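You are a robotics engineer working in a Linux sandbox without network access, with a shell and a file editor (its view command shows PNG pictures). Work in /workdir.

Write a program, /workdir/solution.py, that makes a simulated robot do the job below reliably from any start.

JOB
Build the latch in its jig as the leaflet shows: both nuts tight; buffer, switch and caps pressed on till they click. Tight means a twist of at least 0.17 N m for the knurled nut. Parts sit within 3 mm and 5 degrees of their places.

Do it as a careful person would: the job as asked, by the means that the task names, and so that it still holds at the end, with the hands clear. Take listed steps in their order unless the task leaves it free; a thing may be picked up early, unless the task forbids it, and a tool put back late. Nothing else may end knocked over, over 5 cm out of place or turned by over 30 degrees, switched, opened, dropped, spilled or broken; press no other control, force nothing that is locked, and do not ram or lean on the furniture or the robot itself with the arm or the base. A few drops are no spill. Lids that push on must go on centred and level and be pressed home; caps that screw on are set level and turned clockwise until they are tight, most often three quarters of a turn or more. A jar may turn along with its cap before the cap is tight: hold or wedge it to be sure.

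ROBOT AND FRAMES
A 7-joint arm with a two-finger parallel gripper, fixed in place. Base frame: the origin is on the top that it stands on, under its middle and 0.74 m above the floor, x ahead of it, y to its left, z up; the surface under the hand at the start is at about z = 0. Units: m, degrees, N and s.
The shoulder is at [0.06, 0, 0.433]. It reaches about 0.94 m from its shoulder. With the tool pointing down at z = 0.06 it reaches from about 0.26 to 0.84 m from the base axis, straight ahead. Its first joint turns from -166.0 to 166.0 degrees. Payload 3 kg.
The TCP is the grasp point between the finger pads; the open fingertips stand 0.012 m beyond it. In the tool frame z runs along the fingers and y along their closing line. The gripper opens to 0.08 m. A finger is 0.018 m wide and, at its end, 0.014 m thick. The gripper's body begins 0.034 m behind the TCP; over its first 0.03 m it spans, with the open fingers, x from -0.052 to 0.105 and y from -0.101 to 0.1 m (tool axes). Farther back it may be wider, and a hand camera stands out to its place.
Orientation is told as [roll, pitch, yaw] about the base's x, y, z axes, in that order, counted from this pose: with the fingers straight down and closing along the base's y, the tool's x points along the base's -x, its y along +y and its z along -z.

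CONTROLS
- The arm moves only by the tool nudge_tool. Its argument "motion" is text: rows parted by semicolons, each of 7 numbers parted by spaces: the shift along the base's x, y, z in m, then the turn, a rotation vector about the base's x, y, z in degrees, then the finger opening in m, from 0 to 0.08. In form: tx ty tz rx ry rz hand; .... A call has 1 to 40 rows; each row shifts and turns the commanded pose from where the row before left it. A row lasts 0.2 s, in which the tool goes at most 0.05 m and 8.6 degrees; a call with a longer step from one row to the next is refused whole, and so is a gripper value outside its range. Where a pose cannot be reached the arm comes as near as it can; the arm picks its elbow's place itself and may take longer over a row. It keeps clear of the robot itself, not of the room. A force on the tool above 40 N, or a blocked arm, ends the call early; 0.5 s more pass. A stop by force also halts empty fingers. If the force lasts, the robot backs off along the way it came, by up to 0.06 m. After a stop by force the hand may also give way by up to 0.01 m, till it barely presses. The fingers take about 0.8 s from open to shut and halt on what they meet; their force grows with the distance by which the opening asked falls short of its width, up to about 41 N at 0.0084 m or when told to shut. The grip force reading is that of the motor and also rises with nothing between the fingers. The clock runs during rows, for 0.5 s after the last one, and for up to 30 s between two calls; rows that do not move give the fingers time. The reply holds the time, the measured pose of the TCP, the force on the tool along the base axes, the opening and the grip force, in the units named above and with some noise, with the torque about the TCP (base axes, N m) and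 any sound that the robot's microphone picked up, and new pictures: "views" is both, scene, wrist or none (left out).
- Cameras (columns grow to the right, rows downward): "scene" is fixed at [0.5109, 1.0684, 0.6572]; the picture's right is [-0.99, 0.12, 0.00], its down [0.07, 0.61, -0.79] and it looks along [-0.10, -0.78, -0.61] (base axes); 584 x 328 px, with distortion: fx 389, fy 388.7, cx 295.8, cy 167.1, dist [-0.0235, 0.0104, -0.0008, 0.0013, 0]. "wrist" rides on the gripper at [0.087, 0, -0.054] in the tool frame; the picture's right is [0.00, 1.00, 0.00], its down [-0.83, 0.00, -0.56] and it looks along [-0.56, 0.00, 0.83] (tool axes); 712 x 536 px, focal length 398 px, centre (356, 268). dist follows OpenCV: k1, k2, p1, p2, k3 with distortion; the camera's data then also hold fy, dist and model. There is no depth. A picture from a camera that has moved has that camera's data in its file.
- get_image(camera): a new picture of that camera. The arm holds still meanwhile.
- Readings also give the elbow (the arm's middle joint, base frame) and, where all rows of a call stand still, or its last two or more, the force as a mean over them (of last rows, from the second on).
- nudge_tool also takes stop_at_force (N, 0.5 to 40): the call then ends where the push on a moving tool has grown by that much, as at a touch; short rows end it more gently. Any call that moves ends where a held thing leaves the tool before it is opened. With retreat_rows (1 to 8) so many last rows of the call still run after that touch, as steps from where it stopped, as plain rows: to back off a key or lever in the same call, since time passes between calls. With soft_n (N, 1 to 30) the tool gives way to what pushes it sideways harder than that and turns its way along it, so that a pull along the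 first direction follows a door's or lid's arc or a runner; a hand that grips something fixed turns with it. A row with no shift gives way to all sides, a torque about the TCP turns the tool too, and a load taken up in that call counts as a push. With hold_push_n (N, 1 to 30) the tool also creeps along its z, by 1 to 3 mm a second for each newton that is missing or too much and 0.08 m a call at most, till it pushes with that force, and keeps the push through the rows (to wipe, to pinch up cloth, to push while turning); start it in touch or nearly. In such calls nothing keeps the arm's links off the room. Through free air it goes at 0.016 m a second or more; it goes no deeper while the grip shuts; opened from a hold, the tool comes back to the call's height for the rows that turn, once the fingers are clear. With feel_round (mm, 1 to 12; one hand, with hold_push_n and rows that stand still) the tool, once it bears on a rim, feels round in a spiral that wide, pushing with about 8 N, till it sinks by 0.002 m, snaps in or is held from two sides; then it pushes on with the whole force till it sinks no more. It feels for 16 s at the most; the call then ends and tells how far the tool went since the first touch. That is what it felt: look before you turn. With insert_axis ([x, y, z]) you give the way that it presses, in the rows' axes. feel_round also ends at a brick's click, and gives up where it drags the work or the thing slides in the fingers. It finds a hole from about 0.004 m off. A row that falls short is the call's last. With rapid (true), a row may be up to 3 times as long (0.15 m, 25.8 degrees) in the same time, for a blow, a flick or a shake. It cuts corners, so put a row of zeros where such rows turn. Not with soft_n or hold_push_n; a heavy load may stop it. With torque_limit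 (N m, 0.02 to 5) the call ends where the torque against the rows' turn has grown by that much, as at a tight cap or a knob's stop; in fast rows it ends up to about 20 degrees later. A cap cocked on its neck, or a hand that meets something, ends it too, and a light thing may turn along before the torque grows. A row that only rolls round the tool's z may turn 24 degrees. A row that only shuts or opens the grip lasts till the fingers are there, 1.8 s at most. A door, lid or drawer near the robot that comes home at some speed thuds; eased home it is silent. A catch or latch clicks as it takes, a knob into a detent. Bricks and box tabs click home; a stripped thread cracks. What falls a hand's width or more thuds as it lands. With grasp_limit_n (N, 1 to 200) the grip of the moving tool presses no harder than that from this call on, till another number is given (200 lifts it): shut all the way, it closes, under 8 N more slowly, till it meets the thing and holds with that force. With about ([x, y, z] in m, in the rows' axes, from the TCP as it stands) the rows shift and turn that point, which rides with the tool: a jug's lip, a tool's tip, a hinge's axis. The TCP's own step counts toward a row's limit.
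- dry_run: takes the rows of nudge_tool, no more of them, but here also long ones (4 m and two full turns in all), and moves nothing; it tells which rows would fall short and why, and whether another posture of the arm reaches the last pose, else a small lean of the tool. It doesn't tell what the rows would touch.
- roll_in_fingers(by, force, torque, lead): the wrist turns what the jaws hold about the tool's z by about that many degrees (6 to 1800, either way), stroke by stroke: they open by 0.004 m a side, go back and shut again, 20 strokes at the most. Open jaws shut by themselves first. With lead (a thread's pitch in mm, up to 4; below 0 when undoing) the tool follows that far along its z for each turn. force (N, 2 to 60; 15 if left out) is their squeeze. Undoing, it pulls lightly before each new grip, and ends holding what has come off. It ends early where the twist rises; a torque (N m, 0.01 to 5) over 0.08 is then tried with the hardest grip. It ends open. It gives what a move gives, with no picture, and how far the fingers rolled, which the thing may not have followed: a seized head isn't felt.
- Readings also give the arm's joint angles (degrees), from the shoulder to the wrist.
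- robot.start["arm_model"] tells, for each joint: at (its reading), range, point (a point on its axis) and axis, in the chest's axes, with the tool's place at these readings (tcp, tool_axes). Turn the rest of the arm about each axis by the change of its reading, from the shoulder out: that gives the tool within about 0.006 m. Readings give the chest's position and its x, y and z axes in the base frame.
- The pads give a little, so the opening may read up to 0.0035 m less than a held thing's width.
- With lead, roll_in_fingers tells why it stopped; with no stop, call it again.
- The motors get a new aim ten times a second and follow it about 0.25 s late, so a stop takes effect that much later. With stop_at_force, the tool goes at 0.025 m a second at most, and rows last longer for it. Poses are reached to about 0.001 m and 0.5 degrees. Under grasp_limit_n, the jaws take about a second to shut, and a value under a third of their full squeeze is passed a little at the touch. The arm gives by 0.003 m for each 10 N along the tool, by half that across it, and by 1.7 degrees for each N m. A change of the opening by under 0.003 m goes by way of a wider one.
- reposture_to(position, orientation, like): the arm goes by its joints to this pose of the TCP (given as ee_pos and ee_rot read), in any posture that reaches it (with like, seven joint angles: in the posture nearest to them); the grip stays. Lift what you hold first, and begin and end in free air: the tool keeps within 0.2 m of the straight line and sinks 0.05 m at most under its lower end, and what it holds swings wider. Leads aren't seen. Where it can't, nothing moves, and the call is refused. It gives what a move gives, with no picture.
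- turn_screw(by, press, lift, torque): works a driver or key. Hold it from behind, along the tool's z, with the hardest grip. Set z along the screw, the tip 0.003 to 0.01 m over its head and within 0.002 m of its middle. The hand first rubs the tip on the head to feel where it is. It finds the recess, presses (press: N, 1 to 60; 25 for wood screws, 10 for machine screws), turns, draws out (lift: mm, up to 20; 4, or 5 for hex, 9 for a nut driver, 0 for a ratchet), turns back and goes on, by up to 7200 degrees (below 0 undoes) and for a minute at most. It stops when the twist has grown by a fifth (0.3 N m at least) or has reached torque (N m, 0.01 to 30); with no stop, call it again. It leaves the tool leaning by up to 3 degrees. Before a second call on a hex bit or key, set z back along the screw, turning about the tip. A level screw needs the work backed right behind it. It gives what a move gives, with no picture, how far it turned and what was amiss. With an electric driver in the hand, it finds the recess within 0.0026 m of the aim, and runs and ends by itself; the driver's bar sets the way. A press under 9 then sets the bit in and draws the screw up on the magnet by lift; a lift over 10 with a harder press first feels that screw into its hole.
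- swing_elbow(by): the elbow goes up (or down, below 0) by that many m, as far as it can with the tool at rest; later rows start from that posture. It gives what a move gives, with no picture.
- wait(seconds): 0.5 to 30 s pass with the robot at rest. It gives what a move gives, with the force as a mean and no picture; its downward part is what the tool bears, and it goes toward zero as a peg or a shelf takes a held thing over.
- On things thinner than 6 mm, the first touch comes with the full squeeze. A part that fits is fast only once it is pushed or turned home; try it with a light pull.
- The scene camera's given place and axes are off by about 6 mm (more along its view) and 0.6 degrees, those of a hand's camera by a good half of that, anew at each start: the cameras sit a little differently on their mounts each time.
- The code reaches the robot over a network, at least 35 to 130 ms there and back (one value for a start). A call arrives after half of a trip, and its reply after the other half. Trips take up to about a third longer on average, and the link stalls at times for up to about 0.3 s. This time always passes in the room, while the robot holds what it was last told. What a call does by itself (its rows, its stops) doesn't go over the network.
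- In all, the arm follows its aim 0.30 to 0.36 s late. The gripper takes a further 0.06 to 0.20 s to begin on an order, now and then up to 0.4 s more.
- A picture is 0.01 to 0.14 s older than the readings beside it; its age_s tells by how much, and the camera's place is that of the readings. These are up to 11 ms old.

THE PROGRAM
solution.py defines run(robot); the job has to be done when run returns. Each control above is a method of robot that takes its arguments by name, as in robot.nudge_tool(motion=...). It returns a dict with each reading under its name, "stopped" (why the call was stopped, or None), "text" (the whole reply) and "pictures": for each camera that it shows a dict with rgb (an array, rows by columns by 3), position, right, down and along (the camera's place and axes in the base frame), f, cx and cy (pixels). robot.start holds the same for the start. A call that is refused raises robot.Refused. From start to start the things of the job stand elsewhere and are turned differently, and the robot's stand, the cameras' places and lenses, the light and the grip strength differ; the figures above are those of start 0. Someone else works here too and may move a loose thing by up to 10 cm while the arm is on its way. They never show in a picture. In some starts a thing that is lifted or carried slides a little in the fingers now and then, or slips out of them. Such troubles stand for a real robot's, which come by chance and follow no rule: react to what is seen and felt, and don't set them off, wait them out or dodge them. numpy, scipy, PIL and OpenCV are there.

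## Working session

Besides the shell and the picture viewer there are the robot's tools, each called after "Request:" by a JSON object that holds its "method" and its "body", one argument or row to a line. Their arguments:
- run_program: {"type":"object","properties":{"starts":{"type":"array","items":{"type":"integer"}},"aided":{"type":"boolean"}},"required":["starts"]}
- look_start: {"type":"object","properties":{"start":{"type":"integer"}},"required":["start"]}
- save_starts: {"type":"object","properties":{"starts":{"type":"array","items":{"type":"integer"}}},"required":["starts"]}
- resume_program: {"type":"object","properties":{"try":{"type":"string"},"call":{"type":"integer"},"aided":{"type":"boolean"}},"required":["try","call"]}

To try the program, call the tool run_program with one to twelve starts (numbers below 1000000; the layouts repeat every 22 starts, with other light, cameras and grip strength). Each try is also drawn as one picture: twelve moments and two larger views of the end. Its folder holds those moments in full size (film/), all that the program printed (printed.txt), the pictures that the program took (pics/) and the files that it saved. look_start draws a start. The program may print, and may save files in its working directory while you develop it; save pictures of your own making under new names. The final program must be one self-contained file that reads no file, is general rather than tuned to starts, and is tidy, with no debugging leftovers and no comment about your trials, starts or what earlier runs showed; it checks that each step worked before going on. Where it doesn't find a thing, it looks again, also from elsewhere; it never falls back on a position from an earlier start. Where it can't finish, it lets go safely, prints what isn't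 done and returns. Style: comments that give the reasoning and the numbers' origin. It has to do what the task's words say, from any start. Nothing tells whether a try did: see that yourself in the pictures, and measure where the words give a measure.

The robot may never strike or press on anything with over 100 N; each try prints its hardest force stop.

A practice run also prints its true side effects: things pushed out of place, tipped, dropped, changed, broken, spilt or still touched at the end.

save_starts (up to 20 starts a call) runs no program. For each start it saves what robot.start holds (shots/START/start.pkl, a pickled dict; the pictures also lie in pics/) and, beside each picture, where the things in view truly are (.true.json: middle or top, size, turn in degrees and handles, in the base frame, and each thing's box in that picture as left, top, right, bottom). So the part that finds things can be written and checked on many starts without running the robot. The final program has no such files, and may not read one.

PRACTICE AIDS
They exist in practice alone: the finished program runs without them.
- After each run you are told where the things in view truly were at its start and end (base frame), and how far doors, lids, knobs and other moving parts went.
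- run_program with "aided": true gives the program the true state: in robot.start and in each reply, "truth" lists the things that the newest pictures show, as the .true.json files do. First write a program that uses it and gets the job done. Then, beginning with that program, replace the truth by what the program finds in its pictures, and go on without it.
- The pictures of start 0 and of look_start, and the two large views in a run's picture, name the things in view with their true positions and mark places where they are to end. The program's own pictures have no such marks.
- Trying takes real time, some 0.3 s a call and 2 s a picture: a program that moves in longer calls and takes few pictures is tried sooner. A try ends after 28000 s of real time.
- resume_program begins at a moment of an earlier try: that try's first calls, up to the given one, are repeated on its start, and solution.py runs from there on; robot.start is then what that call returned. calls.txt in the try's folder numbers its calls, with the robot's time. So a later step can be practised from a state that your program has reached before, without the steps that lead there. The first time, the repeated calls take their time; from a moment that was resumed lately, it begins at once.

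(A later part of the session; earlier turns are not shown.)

```bash
cd /workdir; cat src/c_kit.py src/d_hand.py
```

```text
# ---------------------------------------------------------------------------------------------
# The kit. Sizes are measured from calibrated close views of the parts and by touch, to about 0.2 mm.
# The jig's frame is the leaflet's "from above" picture: x to the right, y away from the label,
# origin on the bench under the jig's middle. A part's own frame is parallel to it when assembled.
# ---------------------------------------------------------------------------------------------

DECK = 20.0                                    # top of the jig
SHEET = 3.0                                    # thickness of both plates and of the lever
DOWELS = [(-45, 19), (57, 15)]                 # locate the back plate on the jig
STRIKER = (-4, -12)
STUDS = [(-61, 9), (60, -13)]
PIVOTS = [(-28, 2), (30, 6)]
BUFFER_PIN = (-4, 17)
SWITCH_PINS = [(-62, -17), (-50, -17)]
PAWL_PIN = (-13, -16)                          # from the pawl's pivot
LEVER_ANGLE = 50.9                             # the line from the pawl's pin through its pivot
LABEL = (-45, -50.15, 45, -37.15)


def pin(x, y, r, z0, z1, chamfer):
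    return Turned(x, y, (r, z0), (r, z1 - chamfer), (r - chamfer, z1), (0, z1))


def tube(r, bore, height):
    """Its edges are rounded, so its outlines lie a little inside the true ends."""
    return Turned(0, 0, (r, 0.2), (r, height - 0.3), (bore, height - 0.3), (bore, 0.2))


def along_lever(points):
    return [tuple(p[:2]) for p in apply(pose(yaw=LEVER_ANGLE), [(x, y, 0) for x, y in points])]


PLATE = (arc(66.8, -22.8, 6, -90, 0, 4) + arc(66.8, 22.8, 6, 0, 90, 4) + arc(-66.8, 22.8, 6, 90, 180, 4)
         + arc(-66.8, -22.8, 6, 180, 270, 4) + [(-15.8, -28.8), (-10.8, -20.8)] + arc(*STRIKER, 6.8, 180, 0, 9)
         + [(2.8, -20.8), (7.8, -28.8)])
CLAW = [(-13.5, -0.2), (-11.6, -9.1), (-2.9, -18.6), (6.3, -25.8), (16.2, -28.8), (35.9, -28.6), (37.7, -25.9),
        (37.9, -20.2), (22.1, -20.2), (18.9, -18.1), (17.5, -13.8), (18.7, -9.9), (21.7, -7.7), (33.0, -7.2),
        (34.6, -5.2), (32.0, 0.8), (17.9, 5.8), (8.8, 11.9), (0.0, 13.8), (-8.8, 9.7)]
PAWL = arc(0, 0, 11.75, 0, 160, 10) + [(-18.1, -13.3), (-26.7, -13.3), (-26.9, -16.6), (-21.9, -21.8),
                                       (-11.2, -21.7), (8.9, -8.1), (15.9, -9.7), (17.7, -4.0)]
LEVER = along_lever(arc(-20.6, 0, 6.2, 98, 262, 9) + arc(0, 0, 9.2, 262, 273, 2)
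                    + arc(40.1, 0, 6.9, 273, 447, 9) + arc(0, 0, 9.2, 87, 98, 2))

# The jig's edges are rounded, so only its outlines count, and those lie 0.3 mm inside the block.
JIG = Shape(Prism(0.3, DECK - 0.3, rectangle(-104.5, -51.55, 104.5, 51.55)), pin(*STRIKER, 4.95, DECK, 37, 1.7),
            *[pin(*p, 3.95, DECK, 29, 1.7) for p in DOWELS],
            marks=[Prism(DECK + 0.35, DECK + 0.4, rectangle(*LABEL))], step=1.5, creases=False)

# The leaflet is an A3 card (420 mm wide) that leans back on a prop; its frame lies in the middle
# of its lower edge, with y towards the prop.
LEAFLET_WIDTH, LEAFLET_HEIGHT, LEAFLET_LEAN, LEAFLET_DEPTH = 420.0, 268.0, 25.0, 195.0


class Grip:
    """Where the pads take a part, in its own frame."""

    def __init__(self, x, y, angle, width, tip, early=0.0, aside=0.0):
        self.place = np.array([x, y, 0.0])
        self.angle = angle       # of the closing line; None on something round
        self.width = width
        self.tip = tip           # height of the fingertips over the part's foot
        self.early = early       # how far above its seat it may be let go if the fingers lack room
        self.aside = aside       # how far from the pads' middle it is held


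class Kind:
    def __init__(self, name, count, colour, period, shape, grips, spare_grips=(), dark=None):
        self.name, self.count, self.colour, self.shape = name, count, colour, shape
        self.dark = dark                       # tells the two plates apart, which share an outline
        self.period = period                   # degrees after which it looks the same; 0 if round
        self.grips = list(grips)               # leave room for the fingers in the latch
        self.spare_grips = list(spare_grips)   # only for moving it to a better spot on the bench


BACK = Kind("back plate", 1, "grey", 360, Shape(
    Prism(0, SHEET, PLATE, *[hole(*p, 4.75) for p in DOWELS]), Prism(SHEET, 20.8, rectangle(-35.7, 26.3, 45.6, 28.8)),
    *[pin(*p, 2.9, SHEET, 37.2, 1.0) for p in STUDS],
    pin(*PIVOTS[0], 2.95, SHEET, 34.3, 1.2), pin(*PIVOTS[1], 2.95, SHEET, 37.2, 1.2),
    *[pin(*p, 2.4, SHEET, 10.8, 0.6) for p in SWITCH_PINS + [BUFFER_PIN]], step=1.3),
    [Grip(12, 27.55, 90, SHEET, 5)],
    [Grip(*p, None, 6, 15) for p in PIVOTS], dark=True)
SWITCH = Kind("sensor switch", 1, "blue", 180, Shape(
    Prism(0.1, 15.9, rectangle(-11.8, -6.3, 11.8, 6.3)),
    *[Prism(15.9, 18.7, rectangle(x - 2, -0.4, x + 2, 0.4)) for x in (-7, 0, 7)], step=0.7),
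    [Grip(0, 0, 0, 24, 3)], [Grip(0, 0, 90, 12.6, 3)])
# At the buffer's place a finger only just fits between the plate's wall and the left pivot, off centre.
BUFFER = Kind("rubber buffer", 1, "red", 0,
              Shape(Turned(0, 0, (6.95, 0.3), (6.95, 12.6), (5.45, 15.1), (0, 15.1)), step=0.7),
              [Grip(0, 0, None, 14, 6.5, aside=side) for side in (1.6, -1.6)])
BUSH = Kind("flanged bush", 2, "brass", 0, Shape(
    Turned(0, 0, (10, 0), (10, 2), (6.5, 2), (6.5, 18.5), (5.55, 19.5), (3.3, 19.5), (3.3, 0)), step=0.7),
    [Grip(0, 0, None, 13, 8, early=8)])
# Only the claw's long diagonal leaves room for the fingers, and one of them then stands over a dowel:
# the claw is let go just above its seat, by when it is well on its bush and round the striker.
FORK = Kind("forked claw", 1, "grey", 360, Shape(Prism(0, 8.8, CLAW, hole(0, 0, 7.05))),
            [Grip(13.7, -9.2, 141, 58.8, 2, early=6)], [Grip(13, -10, 65, 34.6, 2), Grip(10.6, -3, 174, 48.4, 2)])
CATCH = Kind("pawl", 1, "brass", 360, Shape(Prism(0, 8.8, PAWL, hole(0, 0, 7.05)), pin(*PAWL_PIN, 2.45, 8.8, 27, 1.1)),
             [Grip(*PAWL_PIN, None, 5, 14)])
SPRING = Kind("coil spring", 2, "brass", 0, Shape(tube(9.45, 7.1, 8.8), step=0.7), [Grip(0, 0, None, 19, 2, early=5)])
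SLEEVE = Kind("spacer sleeve", 2, "grey", 0, Shape(tube(7, 3.3, 19.8), step=0.7), [Grip(0, 0, None, 14, 9)])
COVER = Kind("cover plate", 1, "grey", 360, Shape(
    Prism(0, SHEET, PLATE, *[hole(*p, 3.95) for p in STUDS + PIVOTS], hole(*np.add(PIVOTS[1], PAWL_PIN), 5.85)),
    Prism(SHEET, 20, rectangle(-22, 26.5, 17.8, 28.8)), step=1.3),
    [Grip(-2, 27.65, 90, SHEET, 5)], [Grip(-2, 27.65, 0, 40, 5)], dark=False)
# A nut is held by its upper half, so that the turning fingers pass over the left pivot.
NUT = Kind("knurled nut", 2, "grey", 0, Shape(
    Turned(0, 0, (8, 0), (8, 5), (12, 5), (12, 14.9), (3.5, 14.9), (3.5, 0)), step=0.8),
    [Grip(0, 0, None, 24, 9)])
RELEASE = Kind("release lever", 1, "red", 360, Shape(
    Prism(0, SHEET, LEVER, hole(0, 0, 3.85), hole(*PAWL_PIN, 3.4)),
    Prism(SHEET, 20.5, along_lever(rectangle(29.6, -1.3, 44.4, 1.3)))),
    [Grip(*along_lever([(37, 0)])[0], LEVER_ANGLE + 90, SHEET, 5)],
    [Grip(*along_lever([(37, 0)])[0], LEVER_ANGLE, 15, 5)])
CAP = Kind("push cap", 2, "orange", 0,
           Shape(Turned(0, 0, (7.95, 0.3), (7.95, 11.5), (5.9, 14.5), (0, 14.5)), step=0.7), [Grip(0, 0, None, 16, 4)])
KINDS = [BACK, SWITCH, BUFFER, BUSH, FORK, CATCH, SPRING, SLEEVE, COVER, NUT, RELEASE, CAP]
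# ---------------------------------------------------------------------------------------------
# The hand, as boxes in the tool frame (z along the fingers). The fingers and the first 30 mm of
# the body follow the data sheet; the rest is measured from scene pictures.
# ---------------------------------------------------------------------------------------------

FINGERTIP = 12.0          # how far the fingertips stand beyond the TCP
WIDEST = 80.0
DOWN = np.diag([-1.0, 1.0, -1.0, 1.0])      # the tool at roll, pitch and yaw 0
BODY = [((-22, -101, -60), (22, 101, -34)), ((-28, -101, -113), (28, 101, -60)),
        ((-52, -18, -83), (-28, 18, -44)),                                  # electronics box
        ((74, -15, -86), (110, 15, -47)), ((28, -12, -104), (84, 12, -68)),     # camera and its arm
        ((-48, -48, -260), (48, 48, -113)), ((-25, -94, -155), (25, 0, -113))]  # flange and guiding grip
# A finger is a tip block and a bar that slants outward from it: (inner y, outer y, upper z, lower z).
FINGER = [(0, 14.3, -6, FINGERTIP), (8, 18, -11, -6), (11, 21.5, -17, -11), (14, 26, -24, -17), (18, 30, -34, -24)]


def finger_boxes(opening):
    w = opening / 2
    return np.array([((-9, min(side * (w + a), side * (w + b)), top), (9, max(side * (w + a), side * (w + b)), bottom))
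                     for a, b, top, bottom in FINGER for side in (1, -1)])


def hand_boxes(opening):
    return np.vstack([finger_boxes(opening), BODY])


def corners_of(box):
    return np.array([(x, y, z) for x in box[:, 0] for y in box[:, 1] for z in box[:, 2]])


def behind_boxes(points, eye, boxes):
    """Which points any of these boxes (same frame) hides from the eye."""
    way = eye - points
    way[np.abs(way) < 1e-6] = 1e-6
    t = (boxes[:, :, None] - points) / way
    return (np.maximum(t.min(1).max(2), 0) < np.minimum(t.max(1).min(2), 1)).any(0)
```

```bash
cd /workdir; cat src/e_view.py src/f_find.py
```

```text
# ---------------------------------------------------------------------------------------------
# Pictures
# ---------------------------------------------------------------------------------------------

# Colours as (log R/G, log B/G) less the green bench's, which takes out the light and the camera's
# cast. They are the medians of the kit's parts under many lights; black counts as grey.
PALETTE = [("bench", 0.0, 0.0), ("grey", 0.19, 0.16), ("grey", 0.26, 0.05), ("brass", 0.31, -0.35),
           ("brass", 0.40, -0.75), ("orange", 0.90, -0.60), ("red", 1.0, 0.03), ("blue", -0.19, 0.62)]


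def camera_pose(picture):
    T = np.eye(4)
    T[:3, :3] = Rotation.from_matrix(np.array([picture[k] for k in ("right", "down", "along")]).T).as_matrix()
    T[:3, 3] = np.asarray(picture["position"]) * 1000 - ORIGIN
    return T


class Thing:
    """A part at a pose, with how well it matched the picture (0 to 1) and how closely it was seen (pixels a mm)."""

    def __init__(self, kind, at, score=1.0, detail=0.0):
        self.kind, self.at, self.score, self.detail = kind, at, score, detail

    @property
    def middle(self):
        return apply(self.at, self.kind.shape.middle)

    @property
    def trust(self):
        return self.score * min(self.detail, 2.0) ** 0.5

    @property
    def certain(self):
        return self.score > 0.62 and self.detail > 0.85

    def overlaps(self, other):
        small, large = sorted((self, other), key=lambda thing: thing.kind.shape.radius)
        local = apply(inv(large.at), small.middle)
        spots = np.vstack([large.kind.shape.skin, large.kind.shape.middle])
        return np.linalg.norm((spots - local)[:, :2], axis=1).min() < 6

    def matches(self, other):
        """Whether this is the same place, within the error of a distant view."""
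        turn = wrap(yaw_of(inv(self.at) @ other.at), self.kind.period) if self.kind.period else 0
        return np.linalg.norm(self.middle - other.middle) < 4 and abs(turn) < 6


class View:
    """A picture and the pinhole camera that took it; for the wrist camera also the hand's pose and opening."""

    def __init__(self, picture, camera, tool=None, opening=WIDEST):
        self.camera, self.tool, self.opening = camera, tool, opening
        self.f, self.centre = picture["f"], np.array([picture["cx"], picture["cy"]])
        self.rgb = np.ascontiguousarray(picture["rgb"])
        if picture.get("dist") is not None:
            pinhole = np.array([[self.f, 0, self.centre[0]], [0, self.f, self.centre[1]], [0, 0, 1]])
            lens = pinhole.copy()
            lens[1, 1] = picture.get("fy", self.f)
            self.rgb = cv2.undistort(self.rgb, lens, np.asarray(picture["dist"], float), None, pinhole)
        self.size = np.array(self.rgb.shape[1::-1])
        self.smooth = cv2.GaussianBlur(self.rgb.astype(np.float32), (0, 0), 0.7)
        self.blind = np.zeros(self.rgb.shape[:2], np.uint8)      # pixels that say nothing about the bench
        if tool is not None:
            for box in finger_boxes(opening):
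                self.mask(apply(tool, corners_of(box + [[-1.5], [1.5]])))
        self.colours, self.light = {}, None

    @property
    def eye(self):
        return self.camera[:3, 3]

    def project(self, points):
        local = apply(inv(self.camera), points)
        return local[..., :2] / np.maximum(local[..., 2:], 5) * self.f + self.centre

    def scale(self, point):
        """Pixels to the millimetre at this point."""
        return self.f / max((point - self.eye) @ self.camera[:3, 2], 5)

    def inside(self, pixels, border=3):
        return ((pixels > border) & (pixels < self.size - 1 - border)).all(-1)

    def on_level(self, pixels, z):
        """Where these pixels' rays meet the level z."""
        pixels = np.asarray(pixels, float)
        ray = np.concatenate([(pixels - self.centre) / self.f, np.ones_like(pixels[..., :1])], -1)
        ray = ray @ self.camera[:3, :3].T
        return self.eye + ray * (z - self.eye[2]) / np.minimum(ray[..., 2:], -0.02)

    def sample(self, image, pixels, mode=cv2.INTER_LINEAR):
        return cv2.remap(image, pixels.astype(np.float32), None, mode, borderMode=cv2.BORDER_REPLICATE)

    def mask(self, corners):
        """Blinds the view where the convex body with these corners shows."""
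        local = apply(inv(self.camera), corners)
        front, back = local[local[:, 2] > 10], local[local[:, 2] <= 10]
        cuts = [a + (b - a) * (a[2] - 10) / (a[2] - b[2]) for a in front for b in back]
        if len(front):
            pixels = self.project(apply(self.camera, np.vstack([front] + cuts)))
            cv2.fillConvexPoly(self.blind, cv2.convexHull(np.rint(pixels).astype(np.int32)), 1)

    def silhouette(self, shape, at, corner=(0, 0), size=None, zoom=1.0):
        """The pixels that a thing covers, in a window of the picture (by default the whole)."""
        pixels = (self.project(apply(at, shape.vertices)) - corner + 0.5) * zoom - 0.5
        pixels = np.rint(np.clip(pixels, -1e4, 1e4) * 8).astype(np.int32)
        image = np.zeros(tuple(self.size if size is None else size)[::-1], np.uint8)
        for face in shape.faces:
            cv2.fillPoly(image, [pixels[loop] for loop in face], 1, cv2.LINE_8, 3)
        return image

    def sort_colours(self, bench=None):
        """Sorts the pixels into the palette's colours. Returns the bench's colour, which is taken
        from the picture itself unless that shows too little of it."""
        logs = np.log(cv2.GaussianBlur(self.smooth, (0, 0), 0.5) + 4)
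        tint = np.dstack([logs[..., 0] - logs[..., 1], logs[..., 2] - logs[..., 1], logs.mean(2)])
        green = tint[::3, ::3][self.blind[::3, ::3] == 0]
        if bench is None:
            green = green[(green[:, :2].sum(1) < -0.2) & (green[:, 0] < -0.04) & (green[:, 0] > -0.5)]
        else:
            green = green[np.linalg.norm(green[:, :2] - bench[:2], axis=1) < 0.1]
        if len(green) > 2000 or bench is None:
            bench = np.median(green, axis=0) if len(green) else np.zeros(3)
        tint -= bench.astype(np.float32)
        nearest = np.argmin([(tint[..., 0] - u) ** 2 + (tint[..., 1] - v) ** 2 for _, u, v in PALETTE], axis=0)
        for name in {name for name, _, _ in PALETTE}:
            self.colours[name] = np.isin(nearest, [i for i, entry in enumerate(PALETTE) if entry[0] == name])
        self.light = tint[..., 2]
        return bench

    def edges_of(self, shape, at, screens):
        """Points and directions of the thing's edges that show, and which of them are outlines."""
        k, outline = shape.seen_edges(apply(inv(at), self.eye))
        points = apply(at, shape.points[k])
        seen = self.inside(self.project(points))
        if self.tool is not None:
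            back = inv(self.tool)
            seen &= ~behind_boxes(apply(back, points), apply(back, self.eye), finger_boxes(self.opening))
        for other_shape, other_at in screens:
            back = inv(other_at)
            seen[seen] = ~other_shape.hides(apply(back, points[seen] + 0.8 * unit(self.eye - points[seen])),
                                            apply(back, self.eye))
        return k[seen], outline[seen]

    def edge_offsets(self, pixels, normals, reach):
        """Distance along each normal to the steepest change of colour within reach, and its steepness."""
        steps = np.arange(-reach - 1, reach + 1.01, 0.5)
        profile = self.sample(self.smooth, pixels[:, None] + normals[:, None] * steps[:, None])
        slope, steps = np.linalg.norm(profile[:, 2:] - profile[:, :-2], axis=2), steps[1:-1]
        k = np.argmax((slope * np.exp(-0.5 * (steps / reach) ** 2))[:, 1:-1], axis=1) + 1
        a, b, c = (slope[np.arange(len(k)), k + d] for d in (-1, 0, 1))
        return steps[k] + 0.5 * np.clip(0.5 * (a - c) / np.minimum(a - 2 * b + c, -1e-6), -1, 1), b

    def edge_scores(self, shape, at, poses, screens=()):
        """How well the thing's edges lie on the picture's (0 to 1) at each of many poses near this one."""
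        k, _ = self.edges_of(shape, at, screens)
        if len(k) < 8:
            return np.zeros(len(poses))
        k = k[::math.ceil(len(k) / 200)]
        points = apply(at, shape.points[k])
        along = unit(self.project(points + 0.1 * shape.tangent[k] @ at[:3, :3].T) - self.project(points))
        dx, dy = (cv2.Sobel(self.smooth, -1, *order, scale=0.125) for order in ((1, 0), (0, 1)))
        tensor = np.dstack([(dy * dy).sum(2), -2 * (dx * dy).sum(2), (dx * dx).sum(2)])
        across = np.c_[along[:, 0] ** 2, along[:, 0] * along[:, 1], along[:, 1] ** 2].astype(np.float32)
        scores = []
        for part in np.array_split(poses, math.ceil(len(poses) / 4000)):
            pixels = self.project(shape.points[k] @ part[:, :3, :3].transpose(0, 2, 1) + part[:, None, :3, 3])
            steepness = np.sqrt(np.maximum((self.sample(tensor, pixels) * across).sum(2), 0))
            scores.append((steepness / (steepness + 2 * Fit.STEEP)).mean(1))
        return np.concatenate(scores)


class Fit:
    """Moves a shape until its edges lie on the edges in the views (robust Gauss-Newton).

    slack is how far it may be expected to shift (mm) and turn (degrees) along the axes of `frame`;
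    with mount_slack the camera's place on the hand is estimated along with it. Afterwards `at` is
    the pose and `support` the share of the visible outline that has an edge within a pixel."""
    STEEP = 5.0       # grey levels a pixel: above the cameras' grain

    def __init__(self, views, shape, at, slack, frame=None, reaches=(6, 4, 2.5, 2, 2), screens=(), mount_slack=None):
        frame = pose(*apply(at, shape.middle)) if frame is None else frame
        local, cameras = inv(frame) @ at, [view.camera for view in views]
        prior = 1 / np.square(np.r_[slack, [0] * 6 if mount_slack is None else mount_slack] + 1e-4)
        state = np.zeros(12)
        self.at, self.mount, self.support, self.count = at, np.eye(4), 0.0, 0
        for reach in reaches:
            found = [self.measure(view, shape, frame, state, reach, screens) for view in views]
            slopes, offsets, steep, outline = (np.concatenate(column) for column in zip(*found))
            if steep.sum() < 8:
                self.support = 0.0
                return
            self.support, self.count = np.mean((steep & (np.abs(offsets) < 1))[outline]), outline.sum()
            slopes, offsets, step = slopes[steep], offsets[steep], np.zeros(12)
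            for _ in range(4):
                # Neighbouring samples share their errors, hence the low weight of each.
                weight = 0.5 / (1 + ((offsets - slopes @ step) / max(0.4, reach / 3)) ** 2)
                step = np.linalg.solve(slopes.T @ (slopes * weight[:, None]) + np.diag(prior),
                                       slopes.T @ (offsets * weight) - prior * state)
            state += step
            self.at = frame @ screw(state[:3], state[3:6]) @ local
            self.mount = screw(state[6:9], state[9:])
            for view, camera in zip(views, cameras):
                view.camera = camera @ self.mount

    def measure(self, view, shape, frame, state, reach, screens):
        k, outline = view.edges_of(shape, self.at, screens)
        if not len(k):
            return np.zeros((0, 12)), np.zeros(0), np.zeros(0, bool), np.zeros(0, bool)
        points = apply(self.at, shape.points[k])
        pixels = view.project(points)
        along = unit(view.project(points + 0.1 * shape.tangent[k] @ self.at[:3, :3].T) - pixels)
        normals = along[:, ::-1] * (1, -1)
        offsets, steepness = view.edge_offsets(pixels, normals, reach)
        seen = apply(inv(view.camera), points)
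        gain = np.c_[normals, -(normals * seen[:, :2]).sum(1) / seen[:, 2]] * view.f / seen[:, 2:]
        framed = gain @ view.camera[:3, :3].T @ frame[:3, :3]
        lever = apply(inv(frame), points) - state[:3]
        slopes = np.hstack([framed, np.radians(np.cross(lever, framed)), -gain, -np.radians(np.cross(seen, gain))])
        return slopes, offsets, steepness > self.STEEP, outline
# ---------------------------------------------------------------------------------------------
# Finding things
# ---------------------------------------------------------------------------------------------

FLAT = (10, 10, 0, 0, 0, 20)        # slack of a thing that stands on the bench
RIM = 3.0                           # width of the band round a silhouette that should be of another colour


def window(image, corner, size):
    shift = np.array([[1, 0, -corner[0]], [0, 1, -corner[1]]], float)
    return cv2.warpAffine(image.astype(np.float32), shift, tuple(int(n) for n in size), flags=cv2.INTER_NEAREST)


def rim_of(body, width):
    return cv2.dilate(body, cv2.getStructuringElement(cv2.MORPH_ELLIPSE, (2 * width + 1,) * 2)) - body


def agreement(view, shape, at, colour):
    """The share of a thing's silhouette that has this colour less the share of the rim round it that
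    has it too, not counting blind pixels; and the share of the silhouette that is in sight."""
    width = max(2, round(RIM * view.scale(apply(at, shape.middle))))
    pixels = np.clip(view.project(apply(at, shape.vertices)), -view.size, 2 * view.size)
    corner = np.floor(pixels.min(0)).astype(int) - width - 1
    size = np.ceil(pixels.max(0)).astype(int) + width + 2 - corner
    body = view.silhouette(shape, at, corner, size)
    seen, colour = window(1 - view.blind, corner, size), window(colour, corner, size)
    inner, outer = body * seen, rim_of(body, width) * seen
    return ((colour * inner).sum() / max(inner.sum(), 1) - (colour * outer).sum() / max(outer.sum(), 1),
            inner.sum() / max(body.sum(), 1))


def share_of(view, thing, colour):
    """The share of a thing's silhouette that has this colour, and the share that is in sight."""
    if not view.inside(view.project(thing.middle)) or view.scale(thing.middle) < 0.7:
        return 0.0, 0.0
    body = view.silhouette(thing.kind.shape, thing.at)
    seen = body > view.blind
    return (colour[seen].mean() if seen.any() else 0.0), seen.sum() / max(body.sum(), 1)


def find_jig(view):
    """The jig by its yellow label, or None. The label tells which side is the front."""
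    best, best_score = None, 0.5
    _, labels = cv2.connectedComponents(view.colours["brass"].astype(np.uint8))
    for i in np.flatnonzero(np.bincount(labels.ravel())[1:] > 20) + 1:
        points = view.on_level(np.argwhere(labels == i)[:, ::-1], DECK)[:, :2]
        middle = points.mean(0)
        spread, axes = np.linalg.eigh(np.cov(points.T))
        width, length = np.sqrt(12 * np.abs(spread))
        if not (60 < length < 120 and width < 35 and 250 < np.linalg.norm(middle) < 850):
            continue
        for way in (axes[:, 1], -axes[:, 1]):
            at = pose(*middle, 0, math.degrees(math.atan2(way[1], way[0]))) @ pose(0, -(LABEL[1] + LABEL[3]) / 2)
            scale = view.scale(at[:3, 3])
            at = Fit([view], JIG, at, FLAT, reaches=[max(2, round(r * scale)) for r in (10, 8, 5, 3, 2, 1)]).at
            score = agreement(view, JIG, at, view.colours["grey"] | view.colours["brass"])[0]
            if score > best_score:
                best, best_score = at, score
    return best


def find_leaflet(view, jig):
    """The leaflet behind the jig, or None: in a plan of the bench its lower edge is a line as long
    as the card, with pale paper behind it and bench before it and beyond its ends."""
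    cell, half = 2.0, int(LEAFLET_WIDTH / 4)
    x, y = np.meshgrid(np.arange(-500, 500, cell), np.arange(60, 400, cell))
    paper = (view.light > 0.15) & ~view.colours["bench"]
    contrast = (paper.astype(np.float32) - view.colours["bench"]) * (view.blind == 0)
    pattern = -np.ones((6, 2 * half + 24), np.float32)
    pattern[3:, 12:-12] = 1
    best, best_score = None, 0.55
    for yaw in np.arange(-24, 24.1, 1.0):
        frame = jig @ pose(yaw=yaw)
        pixels = view.project(apply(frame, np.dstack([x, y, 0 * x])))
        plan = view.sample(contrast, pixels) * view.inside(pixels)
        _, score, _, (i, j) = cv2.minMaxLoc(cv2.matchTemplate(plan.astype(np.float32), pattern, cv2.TM_CCORR))
        if score / pattern.size > best_score:
            best, best_score = frame @ pose(x[j, i] + (half + 11.5) * cell, y[j, i] + 2.5 * cell), score / pattern.size
    return best


def settle(view, kind, at, coarse=2.5, least_in_sight=0.5):
    """Fits a thing that stands within about `coarse` mm of this pose, and scores it by colour and edges."""
    scale = view.scale(apply(at, kind.shape.middle))
    reaches = [max(1.5, round(r * scale)) for r in (coarse, 0.7 * coarse, 0.4 * coarse, 0.5, 0.5)]
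    fit = Fit([view], kind.shape, at, FLAT[:5] + (FLAT[5] if kind.period else 0,), reaches=reaches)
    colour, in_sight = agreement(view, kind.shape, fit.at, view.colours[kind.colour])
    if in_sight < least_in_sight:
        return Thing(kind, fit.at, 0.0)
    score = (2 * colour + fit.support) / 3
    if kind.dark is not None:
        # Glare may lighten most of the black plate, but its darkest fifth stays far below the bench.
        light = view.light[view.silhouette(kind.shape, fit.at) > view.blind]
        score -= 0.15 * (len(light) == 0 or (np.percentile(light, 20) < -0.35) != kind.dark)
    return Thing(kind, fit.at, score, scale * in_sight ** 2)


def match_silhouette(view, kind, blob, corner, size):
    """Poses at which a kind's silhouette covers this blob well and leaves a rim free round it."""
    shape = kind.shape
    place = view.on_level(corner + size / 2, shape.middle[2])
    scale = view.scale(place)
    zoom = min(1.0, 22 / (shape.radius * scale))
    half = np.full(2, round((math.hypot(shape.radius, shape.middle[2]) * 1.3 + RIM) * scale))
    spare = half + 2
    seen, colour = (cv2.resize(window(image, corner - spare, size + 2 * spare), None, fx=zoom, fy=zoom,
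                               interpolation=cv2.INTER_AREA) for image in (1 - view.blind, blob))
    origin = view.project(place) - half
    best = []
    for yaw in np.arange(0, max(kind.period, 1), 7.5):
        at = pose(*place[:2], 0, yaw) @ pose(*-shape.middle[:2])
        body = view.silhouette(shape, at, origin, np.rint(2 * half * zoom).astype(int), zoom)
        rim = rim_of(body, max(1, round(RIM * scale * zoom)))
        # A blind pixel counts as half a match.
        weights = body / np.float32(body.sum() + 1) - rim / np.float32(rim.sum() + 1)
        scores = cv2.matchTemplate(colour + 0.5 * (1 - seen), weights.astype(np.float32), cv2.TM_CCORR)
        for _ in range(1 if kind.period else 2):
            _, score, _, peak = cv2.minMaxLoc(scores)
            middle = view.on_level(corner - spare + np.array(peak) / zoom + half, shape.middle[2])
            best.append((score, shifted(at, *(middle - place))))
            cv2.circle(scores, peak, round(1.4 * shape.radius * scale * zoom), -1, -1)
    best.sort(key=lambda entry: -entry[0])
    # The runner-up is tried as well: for a plate, that is the one turned about the other way.
    other = [entry for entry in best[1:] if not kind.period or abs(wrap(yaw_of(inv(best[0][1]) @ entry[1]), kind.period)) > 40]
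    return [at for score, at in best[:1] + other[:1] if score > 0.3]


def find_things(view, kinds):
    """The things of these kinds that stand on the open bench in a view."""
    candidates = []
    for colour in sorted({kind.colour for kind in kinds}):
        mask = cv2.morphologyEx((view.colours[colour] & (view.blind == 0)).astype(np.uint8), cv2.MORPH_OPEN, np.ones((2, 2)))
        count, _, boxes, middles = cv2.connectedComponentsWithStats(cv2.dilate(mask, np.ones((3, 3))))
        for i in range(1, count):
            scale = view.scale(view.on_level(middles[i], 5))
            extent, area = np.linalg.norm(boxes[i, 2:4]) / scale, boxes[i, 4] / scale ** 2
            for kind in kinds:
                if (kind.colour == colour and scale > 0.7 and extent > 1.2 * kind.shape.radius
                        and area > 0.3 * kind.shape.area):
                    candidates += [settle(view, kind, at) for at in
                                   match_silhouette(view, kind, view.colours[colour] & (view.blind == 0), boxes[i, :2], boxes[i, 2:4])]
    found, taken = [], np.zeros_like(view.blind)
    # Where two explanations overlap the better wins, and the larger if they are about as good.
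    for thing in sorted(candidates, key=lambda thing: -thing.score - 0.002 * thing.kind.shape.radius):
        body = view.silhouette(thing.kind.shape, thing.at)
        if thing.score > 0.5 and (body & taken).sum() < 0.4 * body.sum():
            found.append(thing)
            taken |= body
    return found
```

```bash
cd /workdir; cat src/g_arm.py src/h_room.py src/i_look.py
```

```text
# ---------------------------------------------------------------------------------------------
# The arm
# ---------------------------------------------------------------------------------------------

SHOULDER = np.array([60.0, 0.0, 433.0])


class Trouble(Exception):
    """A step did not go as planned."""


def stance_of(tool):
    """A tool pose as the arm has it: reach and bearing from the shoulder, height, spin of the last
    joint, and the tilt about the radial and the tangential axis. A straight line between two
    stances goes round the base and never winds the last joint past its stops."""
    x, y = tool[:2, 3] - SHOULDER[:2]
    bearing = math.degrees(math.atan2(y, x))
    upright = pose(yaw=-bearing) @ tool @ DOWN
    spin = wrap(yaw_of(upright) - 45) + 45
    return np.array([math.hypot(x, y), bearing, tool[2, 3], spin, *turn_between(pose(yaw=spin), upright)[:2]])


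def tool_at(stance):
    reach, bearing, height, spin, *tilt = stance
    x, y, _ = SHOULDER + reach * heading(bearing)
    return pose(x, y, height, bearing) @ screw(turn=(*tilt, 0)) @ pose(yaw=spin) @ DOWN


def within_reach(tool):
    """Whether the arm gets there with its elbow up. The wrist's centre lies 207 mm behind the TCP
    and 88 mm towards the base; the last joint turns from -209 to 119 degrees; and near the base
    the sixth joint's stop makes the fingers point inward."""
    reach, bearing, _, spin, _, inward = stance_of(tool)
    across = unit(np.cross(tool[:3, 2], heading(bearing + 90)))
    wrist = tool[:3, 3] - 207 * tool[:3, 2] - 88 * across
    return 235 < np.linalg.norm(wrist - SHOULDER) < 714 and -106 < spin < 196 and inward > (260 - reach) / 5


def line(start, end, step=36.0, turn=7.5):
    """Poses from start (left out) to end, at most a row's length apart."""
    a, b = stance_of(start), stance_of(end)
    d = np.abs(b - a)
    length = np.linalg.norm([d[0], math.radians(d[1]) * max(a[0], b[0]), d[2]])
    angle = math.hypot(b[1] + b[3] - a[1] - a[3], math.hypot(d[4], d[5]) + math.radians(d[1]) * np.abs([a[4:], b[4:]]).max())
    n = max(1, math.ceil(max(length / step, angle / turn)))
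    return [tool_at(a + (b - a) * (i + 1) / n) for i in range(n)]


def nearest_on(path, tool):
    """The pose on a path, between its rows too, that is nearest to this one."""
    def gap(other):
        return np.square((other - tool) * (100, 100, 100, 1)).sum()

    i = min(range(len(path)), key=lambda i: gap(path[i]))
    return min([path[i]] + [p for other in path[max(i - 1, 0):i + 2] for p in line(path[i], other, 0.5, 0.25)], key=gap)


class Arm:
    """Moves the robot in absolute poses. Rows add to the pose last commanded, not to the one
    reached, so that pose (aim) is kept track of here. The arm comes to rest on whole millimetres;
    aims are rounded likewise, since one halfway between would send it to either side."""

    def __init__(self, robot):
        self.robot, self.reply = robot, robot.start
        self.aim, self.opening = self.tool, WIDEST
        self.clicked = False        # set when the microphone hears something snap home
        # The camera's place on the hand as the robot gives it, and what has to be added to that.
        self.given_mount = inv(self.tool) @ camera_pose(robot.start["pictures"]["wrist"])
        self.mount_error = np.eye(4)

    @property
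    def tool(self):
        T = np.eye(4)
        T[:3, :3] = Rotation.from_euler("xyz", self.reply["ee_rot"], degrees=True).as_matrix()
        return pose(*np.array(self.reply["ee_pos"]) * 1000 - ORIGIN) @ T @ DOWN

    @property
    def width(self):
        return self.reply["grip_width"] * 1000

    def motion(self, path):
        rows = []
        for before, after in zip([self.aim] + path, path):
            numbers = [*(after - before)[:3, 3] / 1000, *turn_between(before, after), self.opening / 1000]
            rows.append(" ".join(f"{n:.6f}" for n in numbers))
        return "; ".join(rows)

    def call(self, control, **arguments):
        """Returns why the robot stopped early, or None."""
        try:
            self.reply = getattr(self.robot, control)(**arguments)
        except self.robot.Refused as refusal:
            raise Trouble(f"the robot refused a move: {refusal}") from refusal
        heard = " ".join(row for row in self.reply["text"].splitlines() if row.startswith("heard"))
        self.clicked |= "snap" in heard or "click" in heard
        log_call(self, control, heard)
        return self.reply["stopped"]

    def follow(self, path, opening=None, look=False, **options):
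        """Runs through these poses. Returns why the arm stopped early, or None."""
        self.opening = self.opening if opening is None else float(np.clip(opening, 0, WIDEST))
        # Two still rows let the arm, which lags by a third of a second, come to rest for the picture.
        path = [shifted(tool, *(np.rint(tool[:2, 3]) - tool[:2, 3])) for tool in path + [path[-1]] * (2 if look else 0)]
        for i in range(0, len(path), 40):
            part, views = path[i:i + 40], "wrist" if look and i + 40 >= len(path) else "none"
            stopped = self.call("nudge_tool", motion=self.motion(part), views=views, **options)
            if stopped:
                # The commanded pose now is the measured one, or lies on the rows' line next to it.
                self.aim = self.tool if "measured" in stopped else nearest_on([self.aim] + part, self.tool)
                break
            self.aim = part[-1]
        self.aim = shifted(self.aim, *np.rint((self.tool - self.aim)[:3, 3]))
        if np.linalg.norm(turn_between(self.aim, self.tool)) > 1.5:
            log('   resync', turn_between(self.aim, self.tool))
            self.aim[:3, :3] = self.tool[:3, :3]
        return stopped

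    def set_fingers(self, opening, look=False):
        return self.follow([self.aim], opening, look)

    def roll(self, by, step=22.0, **options):
        """Turns the hand about its own axis, clockwise from above."""
        turns = np.linspace(0, by, math.ceil(abs(by) / step) + 1)[1:]
        return self.follow([self.aim @ pose(yaw=turn) for turn in turns] or [self.aim], **options)

    def rise(self, by, step=10.0, look=False):
        return self.follow(line(self.aim, shifted(self.aim, z=by), step), look=look)

    def lower(self, goal, step, force):
        """Lines up over a pose and goes straight down to it, unless it meets this force first. The
        stop comes a third of a second late, so each millimetre of step adds about 5 N to the touch."""
        goal = shifted(goal, *(self.aim - self.tool)[:3, 3])
        over = shifted(goal, z=self.aim[2, 3] - goal[2, 3] - 1)
        return self.follow(line(self.aim, over, step, 2) + line(over, goal, step), stop_at_force=force)

    def can_follow(self, path):
        path = path[::-math.ceil(len(path) / 40)][::-1]
        try:
            return "fall short" not in self.robot.dry_run(motion=self.motion(path))["text"]
        except self.robot.Refused:
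            return False

    def view(self):
        picture = (self.reply.get("pictures") or {}).get("wrist")
        if picture is None:
            picture = self.robot.get_image(camera="wrist")["pictures"]["wrist"]
        given = camera_pose(picture)
        return View(picture, given @ self.mount_error, given @ inv(self.given_mount), self.width)
# ---------------------------------------------------------------------------------------------
# What is where, and how to get past it
# ---------------------------------------------------------------------------------------------

# The robot stands on a plate that overhangs the bench (measured with the wrist camera).
STAND = np.array([(-200.0, -140.0, 75.0), (150.0, 210.0, 100.0)])
TRUNK = np.array([(*p, z) for p in arc(*SHOULDER[:2], 94, 0, 355, 60) for z in range(100, 440, 12)])
# The part of the bench that is searched, in the jig's frame: about what the arm can reach of it.
FIELD = np.array([(-470.0, -330.0), (530.0, 290.0)])


def patch(corner, side_a, side_b, step):
    """Points all over a parallelogram."""
    a, b = (np.linspace(0, 1, int(np.linalg.norm(side) / step) + 2)[:, None] * side for side in (side_a, side_b))
    return (corner + a[:, None] + b).reshape(-1, 3)


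def keep_off(points, margin):
    return np.c_[points, np.full(len(points), margin)]


def clearance(tool, opening, cloud, held=None):
    """The room left between the hand, with what it holds, and the bench or a cloud of points (x, y,
    z, margin to keep from it); below 0 they are too near. Capped at 20 mm."""
    bodies = [(tool, hand_boxes(opening))]
    if held is not None:
        bodies.append((tool @ held.at, np.array([(held.kind.shape.low, held.kind.shape.high)])))
    cloud = cloud[np.abs(cloud[:, :3] - tool[:3, 3] + 90 * tool[:3, 2]).max(1) < 260]
    room = 20.0
    for at, boxes in bodies:
        local = apply(inv(at), cloud[:, :3])
        for i, (low, high) in enumerate(boxes):
            lowest = at[2, 3] + np.minimum(at[2, :3] * low, at[2, :3] * high).sum()
            room = min(room, lowest - (1.0 if i < 2 else 4.0))      # only the pads may come near the bench
            near = cloud[:, 2] + cloud[:, 3] + room > lowest
            if near.any():
                beyond = np.maximum(low - local[near], local[near] - high)
                gap = np.linalg.norm(np.maximum(beyond, 0), axis=1) + np.minimum(beyond.max(1), 0)
                room = min(room, (gap - cloud[near, 3]).min())
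    return room


class Room:
    def __init__(self):
        self.jig = self.leaflet = None
        self.loose, self.fitted = [], []
        low, (x, y, z) = STAND[0], np.diag(STAND[1] - STAND[0])
        self.fixed = [keep_off(np.vstack([patch(low + z, x, y, 12), patch(low + x, y, z, 7), patch(low, x, z, 7),
                                          patch(low + y, x, z, 7)]), 5), keep_off(TRUNK, 10)]

    def leaflet_corners(self):
        lean = math.radians(LEAFLET_LEAN)
        section = [(0, 0), (LEAFLET_HEIGHT * math.sin(lean), LEAFLET_HEIGHT * math.cos(lean)), (LEAFLET_DEPTH, 0)]
        return apply(self.leaflet, [(x * LEAFLET_WIDTH / 2, y, z) for x in (-1, 1) for y, z in section])

    def add_leaflet(self, at):
        """The leaflet, and the wall that may rise right behind its prop."""
        self.leaflet = at
        foot, top, back, other_foot = self.leaflet_corners()[:4]
        width = other_foot - foot
        card = np.vstack([patch(foot, width, top - foot, 10), patch(back, width, top - back, 20)])
        wall = patch(apply(self.jig, (-800, apply(inv(self.jig), back)[1], 0)), self.jig[:3, 0] * 1600, (0, 0, 700), 25)
        self.fixed += [keep_off(card, 10), keep_off(wall, 10)]

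    def cloud(self, close_to=None):
        """Everything to keep off. The latch and the thing about to be gripped are known precisely,
        the other loose things less so."""
        parts = list(self.fixed)
        if self.jig is not None:
            parts.append(keep_off(apply(self.jig, JIG.skin), 0.3))
        for thing in self.fitted + self.loose:
            margin = 0.3 if thing is close_to or thing in self.fitted else 2.0
            parts.append(keep_off(apply(thing.at, thing.kind.shape.skin), margin))
        return np.vstack(parts)

    def routes(self, start, goal, opening, held=None):
        """Free ways between two poses, the shortest first: straight, by a greater height, and, next
        to the robot's stand, outward from it before going up."""
        cloud = self.cloud()
        ends = [(end[:3, 3], clearance(end, opening, cloud, held)) for end in (start, goal)]

        def free(tool):
            needed = min([6] + [room - 0.5 + 0.05 * np.linalg.norm(tool[:3, 3] - place) for place, room in ends])
            return clearance(tool, opening, cloud, held) >= needed

        a, b = stance_of(start), stance_of(goal)
        for out in (0, 260, 330):
            if out and min(a[0], b[0]) >= out:
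                continue
            for height in (0, 90, 120, 170, 230, 320):
                if 0 < height <= min(a[2], b[2]):
                    continue
                outside = [np.r_[max(s[0], out), s[1:]] for s in (a, b)]
                raised = [np.r_[s[:2], max(s[2], height), s[3:]] for s in outside]
                corners = [tool_at(s) for s in (a, outside[0], raised[0], raised[1], outside[1], b)]
                legs = [pair for pair in zip(corners, corners[1:]) if not np.allclose(*pair, atol=1e-3)]
                if all(free(tool) for leg in legs for tool in line(*leg, 14, 6)):
                    # A still row at each corner keeps the lagging arm from cutting it.
                    yield [tool for leg in legs for tool in line(*leg) + [leg[1]]][:-1] or [goal]

    def hide_from(self, view):
        """Blinds a view to all that is not open bench."""
        view.mask(corners_of(STAND))
        view.mask(TRUNK[::7])
        if self.leaflet is not None:
            view.mask(self.leaflet_corners())
        view.mask(apply(self.jig, corners_of(np.array([JIG.low - (2, 2, 0), (*JIG.high[:2] + 2, DECK + 2)]))))
        for shape, at in [(JIG, self.jig)] + [(thing.kind.shape, thing.at) for thing in self.fitted]:
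            view.mask(apply(at, shape.vertices[::5]))
        rows, columns = np.mgrid[:view.size[1]:4, :view.size[0]:4]
        spots = apply(inv(self.jig), view.on_level(np.dstack([columns, rows]), 10))[..., :2]
        beyond = ((spots < FIELD[0]) | (spots > FIELD[1])).any(2)
        view.blind |= cv2.resize(beyond.astype(np.uint8), tuple(view.size), interpolation=cv2.INTER_NEAREST)
# ---------------------------------------------------------------------------------------------
# Getting to know the bench
# ---------------------------------------------------------------------------------------------

OVERHEAD = 300.0        # with the TCP this high the fingers pass over the leaflet


class Scout:
    """Moves the hand about the room and keeps what it sees there up to date."""

    def __init__(self, robot):
        self.robot, self.arm, self.room = robot, Arm(robot), Room()
        self.held = None            # the thing in the fingers, with its pose in the tool frame
        self.bench_colour = None

    def travel(self, goal, opening=None, look=True, then=()):
        """Goes to a pose through free air, if there is a way and the arm can go on from there
        through the poses `then`. Returns whether it did."""
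        arm = self.arm
        span = arm.width if self.held else max(arm.width, opening or 0)
        for path in itertools.islice(self.room.routes(arm.aim, goal, span, self.held), 3):
            if arm.can_follow(path + list(then)):
                stopped = arm.follow(path + [goal] * (0 if look else 2), opening, look)
                if not stopped and np.linalg.norm((arm.tool - goal)[:3, 3]) > 2.5:
                    stopped = arm.follow(line(arm.aim, goal) + [goal], look=look)
                if stopped:
                    raise Trouble(f"the arm was stopped on its way: {stopped}")
                return True
        return False

    def look(self):
        view = self.arm.view()
        self.bench_colour = view.sort_colours(self.bench_colour)
        return view

    def note(self, view):
        """Brings the list of loose things up to date from a view."""
        room = self.room
        room.hide_from(view)
        if self.held:
            view.mask(apply(view.tool @ self.held.at, self.held.kind.shape.vertices))
        taken = [thing.kind for thing in room.fitted + [self.held] if thing]
        for thing in list(room.loose):
            bare, in_sight = share_of(view, thing, view.colours["bench"])
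            if bare > 0.6 and in_sight > 0.6:
                room.loose.remove(thing)
        for thing in find_things(view, [kind for kind in KINDS if taken.count(kind) < kind.count]):
            rivals = [other for other in room.loose if thing.overlaps(other)]
            if all(thing.trust > 0.9 * other.trust or (thing.certain and other.kind is thing.kind and not thing.matches(other))
                   for other in rivals):
                room.loose = [other for other in room.loose if other not in rivals] + [thing]
        return view

    def known(self, kind):
        return [thing for thing in self.room.loose if thing.kind is kind and thing.certain]

    def survey(self):
        """Gets to know the jig, the leaflet and all the parts."""
        self.find_jig()
        views = self.calibrate(self.find_leaflet())
        for view in itertools.chain(views, self.sweep(views)):
            self.note(view)
            if all(len(self.known(kind)) >= kind.count for kind in KINDS):
                break

    def facing(self, spot, distance, yaw, pitch=0.0):
        """The tool pose that has this spot in the middle of the wrist picture."""
        tool = pose(yaw=yaw) @ screw(turn=(0, pitch, 0)) @ DOWN
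        return shifted(tool, *(spot - apply(tool @ self.arm.given_mount, (0, 0, distance))))

    def find_jig(self):
        """First with the scene camera; if the label does not show there, from above with the wrist camera."""
        arm = self.arm
        picture = self.robot.start["pictures"]["scene"]
        arm.follow(line(arm.aim, shifted(arm.aim, z=max(0, OVERHEAD - arm.aim[2, 3]))), WIDEST)
        for bearing in (None, 30, -15, 75, -60):
            views = []
            if bearing is not None and self.travel(tool_at((340, bearing, OVERHEAD + 60, 0, 0, 0))):
                views.append(self.look())
                picture = self.robot.get_image(camera="scene")["pictures"]["scene"]
            views.append(View(picture, camera_pose(picture)))
            views[-1].sort_colours()
            for view in views:
                self.room.jig = find_jig(view)
                if self.room.jig is not None:
                    return
        raise Trouble("the jig was not found")

    def find_leaflet(self):
        """Looks from above the jig towards its back, which also gives a better place for the jig."""
        room = self.room
        for x, y, turn in ((0, 20, 90), (60, -40, 100), (-60, -40, 80), (0, -120, 60), (0, -120, 120), (0, -60, -90)):
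            tool = room.jig @ pose(x, y, OVERHEAD, turn) @ DOWN
            if within_reach(tool) and self.travel(tool):
                view = self.look()
                jig = find_jig(view)
                room.jig = room.jig if jig is None else jig
                leaflet = find_leaflet(view, room.jig)
                if leaflet is not None and jig is not None:
                    room.add_leaflet(leaflet)
                    return view
        raise Trouble("the leaflet and the jig were not found from above")

    def calibrate(self, high_view):
        """The camera is not quite where the robot says. Pictures of the jig from all sides and at
        several tilts give both the camera's true place on the hand and the jig's place."""
        room, views = self.room, [high_view]
        bearing = stance_of(room.jig @ DOWN)[1]
        stances = [(-70, -75, 0, 190), (10, -50, 0, 135), (70, -20, 25, 175), (-70, 30, -12, 180), (70, 75, 0, 160),
                   (-70, 120, 22, 170), (-10, 145, 0, 135), (70, 170, 0, 200)]
        if stance_of(self.arm.tool)[3] > 45:
            stances.reverse()
        for x, spin, pitch, distance in stances:
            for tilt in (pitch, 0):
                tool = self.facing(apply(room.jig, (x, -10, DECK)), distance, bearing + spin, tilt)
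                if within_reach(tool) and clearance(tool, WIDEST, room.cloud()) > 10 and self.travel(tool):
                    views.append(self.look())
                    break
        fit = Fit(views, JIG, room.jig, (10, 10, 0, 0, 0, 5), reaches=(20, 14, 9, 6, 4, 3, 2, 2),
                  mount_slack=(5, 5, 5, 0.6, 0.6, 0.6))
        if len(views) < 5 or fit.support < 0.5:
            raise Trouble("the camera could not be calibrated on the jig")
        room.jig, self.arm.mount_error = fit.at, self.arm.mount_error @ fit.mount
        return views

    def sights(self, tool, spots):
        """Which of these spots the wrist camera shows, from this pose, well enough to tell the parts
        apart: at a pixel a millimetre or more, not too aslant and clear of the picture's edge."""
        camera = tool @ self.arm.given_mount
        eye, local = camera[:3, 3], apply(inv(camera), spots)
        seen = (local[:, 2] < 390) & (np.abs(local[:, :2]) < local[:, 2:] * (0.80, 0.58)).all(1)
        seen &= unit(eye - spots)[:, 2] > 0.6
        card = np.array([[(-LEAFLET_WIDTH / 2, 30, 0), (LEAFLET_WIDTH / 2, LEAFLET_DEPTH, LEAFLET_HEIGHT)]])
        for at, boxes in ((tool, finger_boxes(WIDEST - 16) + [[-5], [5]]), (np.eye(4), STAND[None] + [[-4], [4]]),
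                          (self.room.leaflet, card), (self.room.jig, np.array([(JIG.low, JIG.high + (0, 0, 10))]))):
            seen[seen] = ~behind_boxes(apply(inv(at), spots[seen]), apply(inv(at), eye), boxes)
        return seen

    def sweep(self, covered=(), near=None, height=200.0):
        """Yields views until the whole field has been seen, each from the pose that shows most of
        what is left; with `near`, the bench round that place comes first."""
        room = self.room
        spots = apply(room.jig, patch(np.r_[FIELD[0], 10], *np.diag(np.r_[FIELD[1] - FIELD[0], 0])[:2], 30))
        spots = spots[np.linalg.norm(spots[:, :2] - SHOULDER[:2], axis=1) < 870]
        worth = np.ones(len(spots)) if near is None else 1 + 20 * (np.linalg.norm(spots - near, axis=1) < 130)
        for view in covered:
            worth = worth * ~self.sights(view.tool, spots)
        tools = [tool_at((reach, bearing, height, spin, 0, 0)) @ screw(turn=(0, pitch, 0))
                 for reach in (280, 400, 520, 640) for bearing in range(-50, 101, 15)
                 for spin in range(-90, 181, 45) for pitch in (0, 25)]
        tools = [tool for tool in tools if within_reach(tool)]
        seen = np.array([self.sights(tool, spots) for tool in tools])
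        stances, cloud = np.array([stance_of(tool) for tool in tools]), room.cloud()
        while (seen @ worth).max() >= 2:
            effort = np.abs(stances - stance_of(self.arm.tool)) @ (0.2, 2, 0, 1, 1, 1)
            i = np.argmax(seen @ worth / (400 + effort))
            if clearance(tools[i], WIDEST, cloud) > 15 and self.travel(tools[i], WIDEST):
                worth = worth * ~seen[i]
                yield self.look()
            seen[i] = False
```

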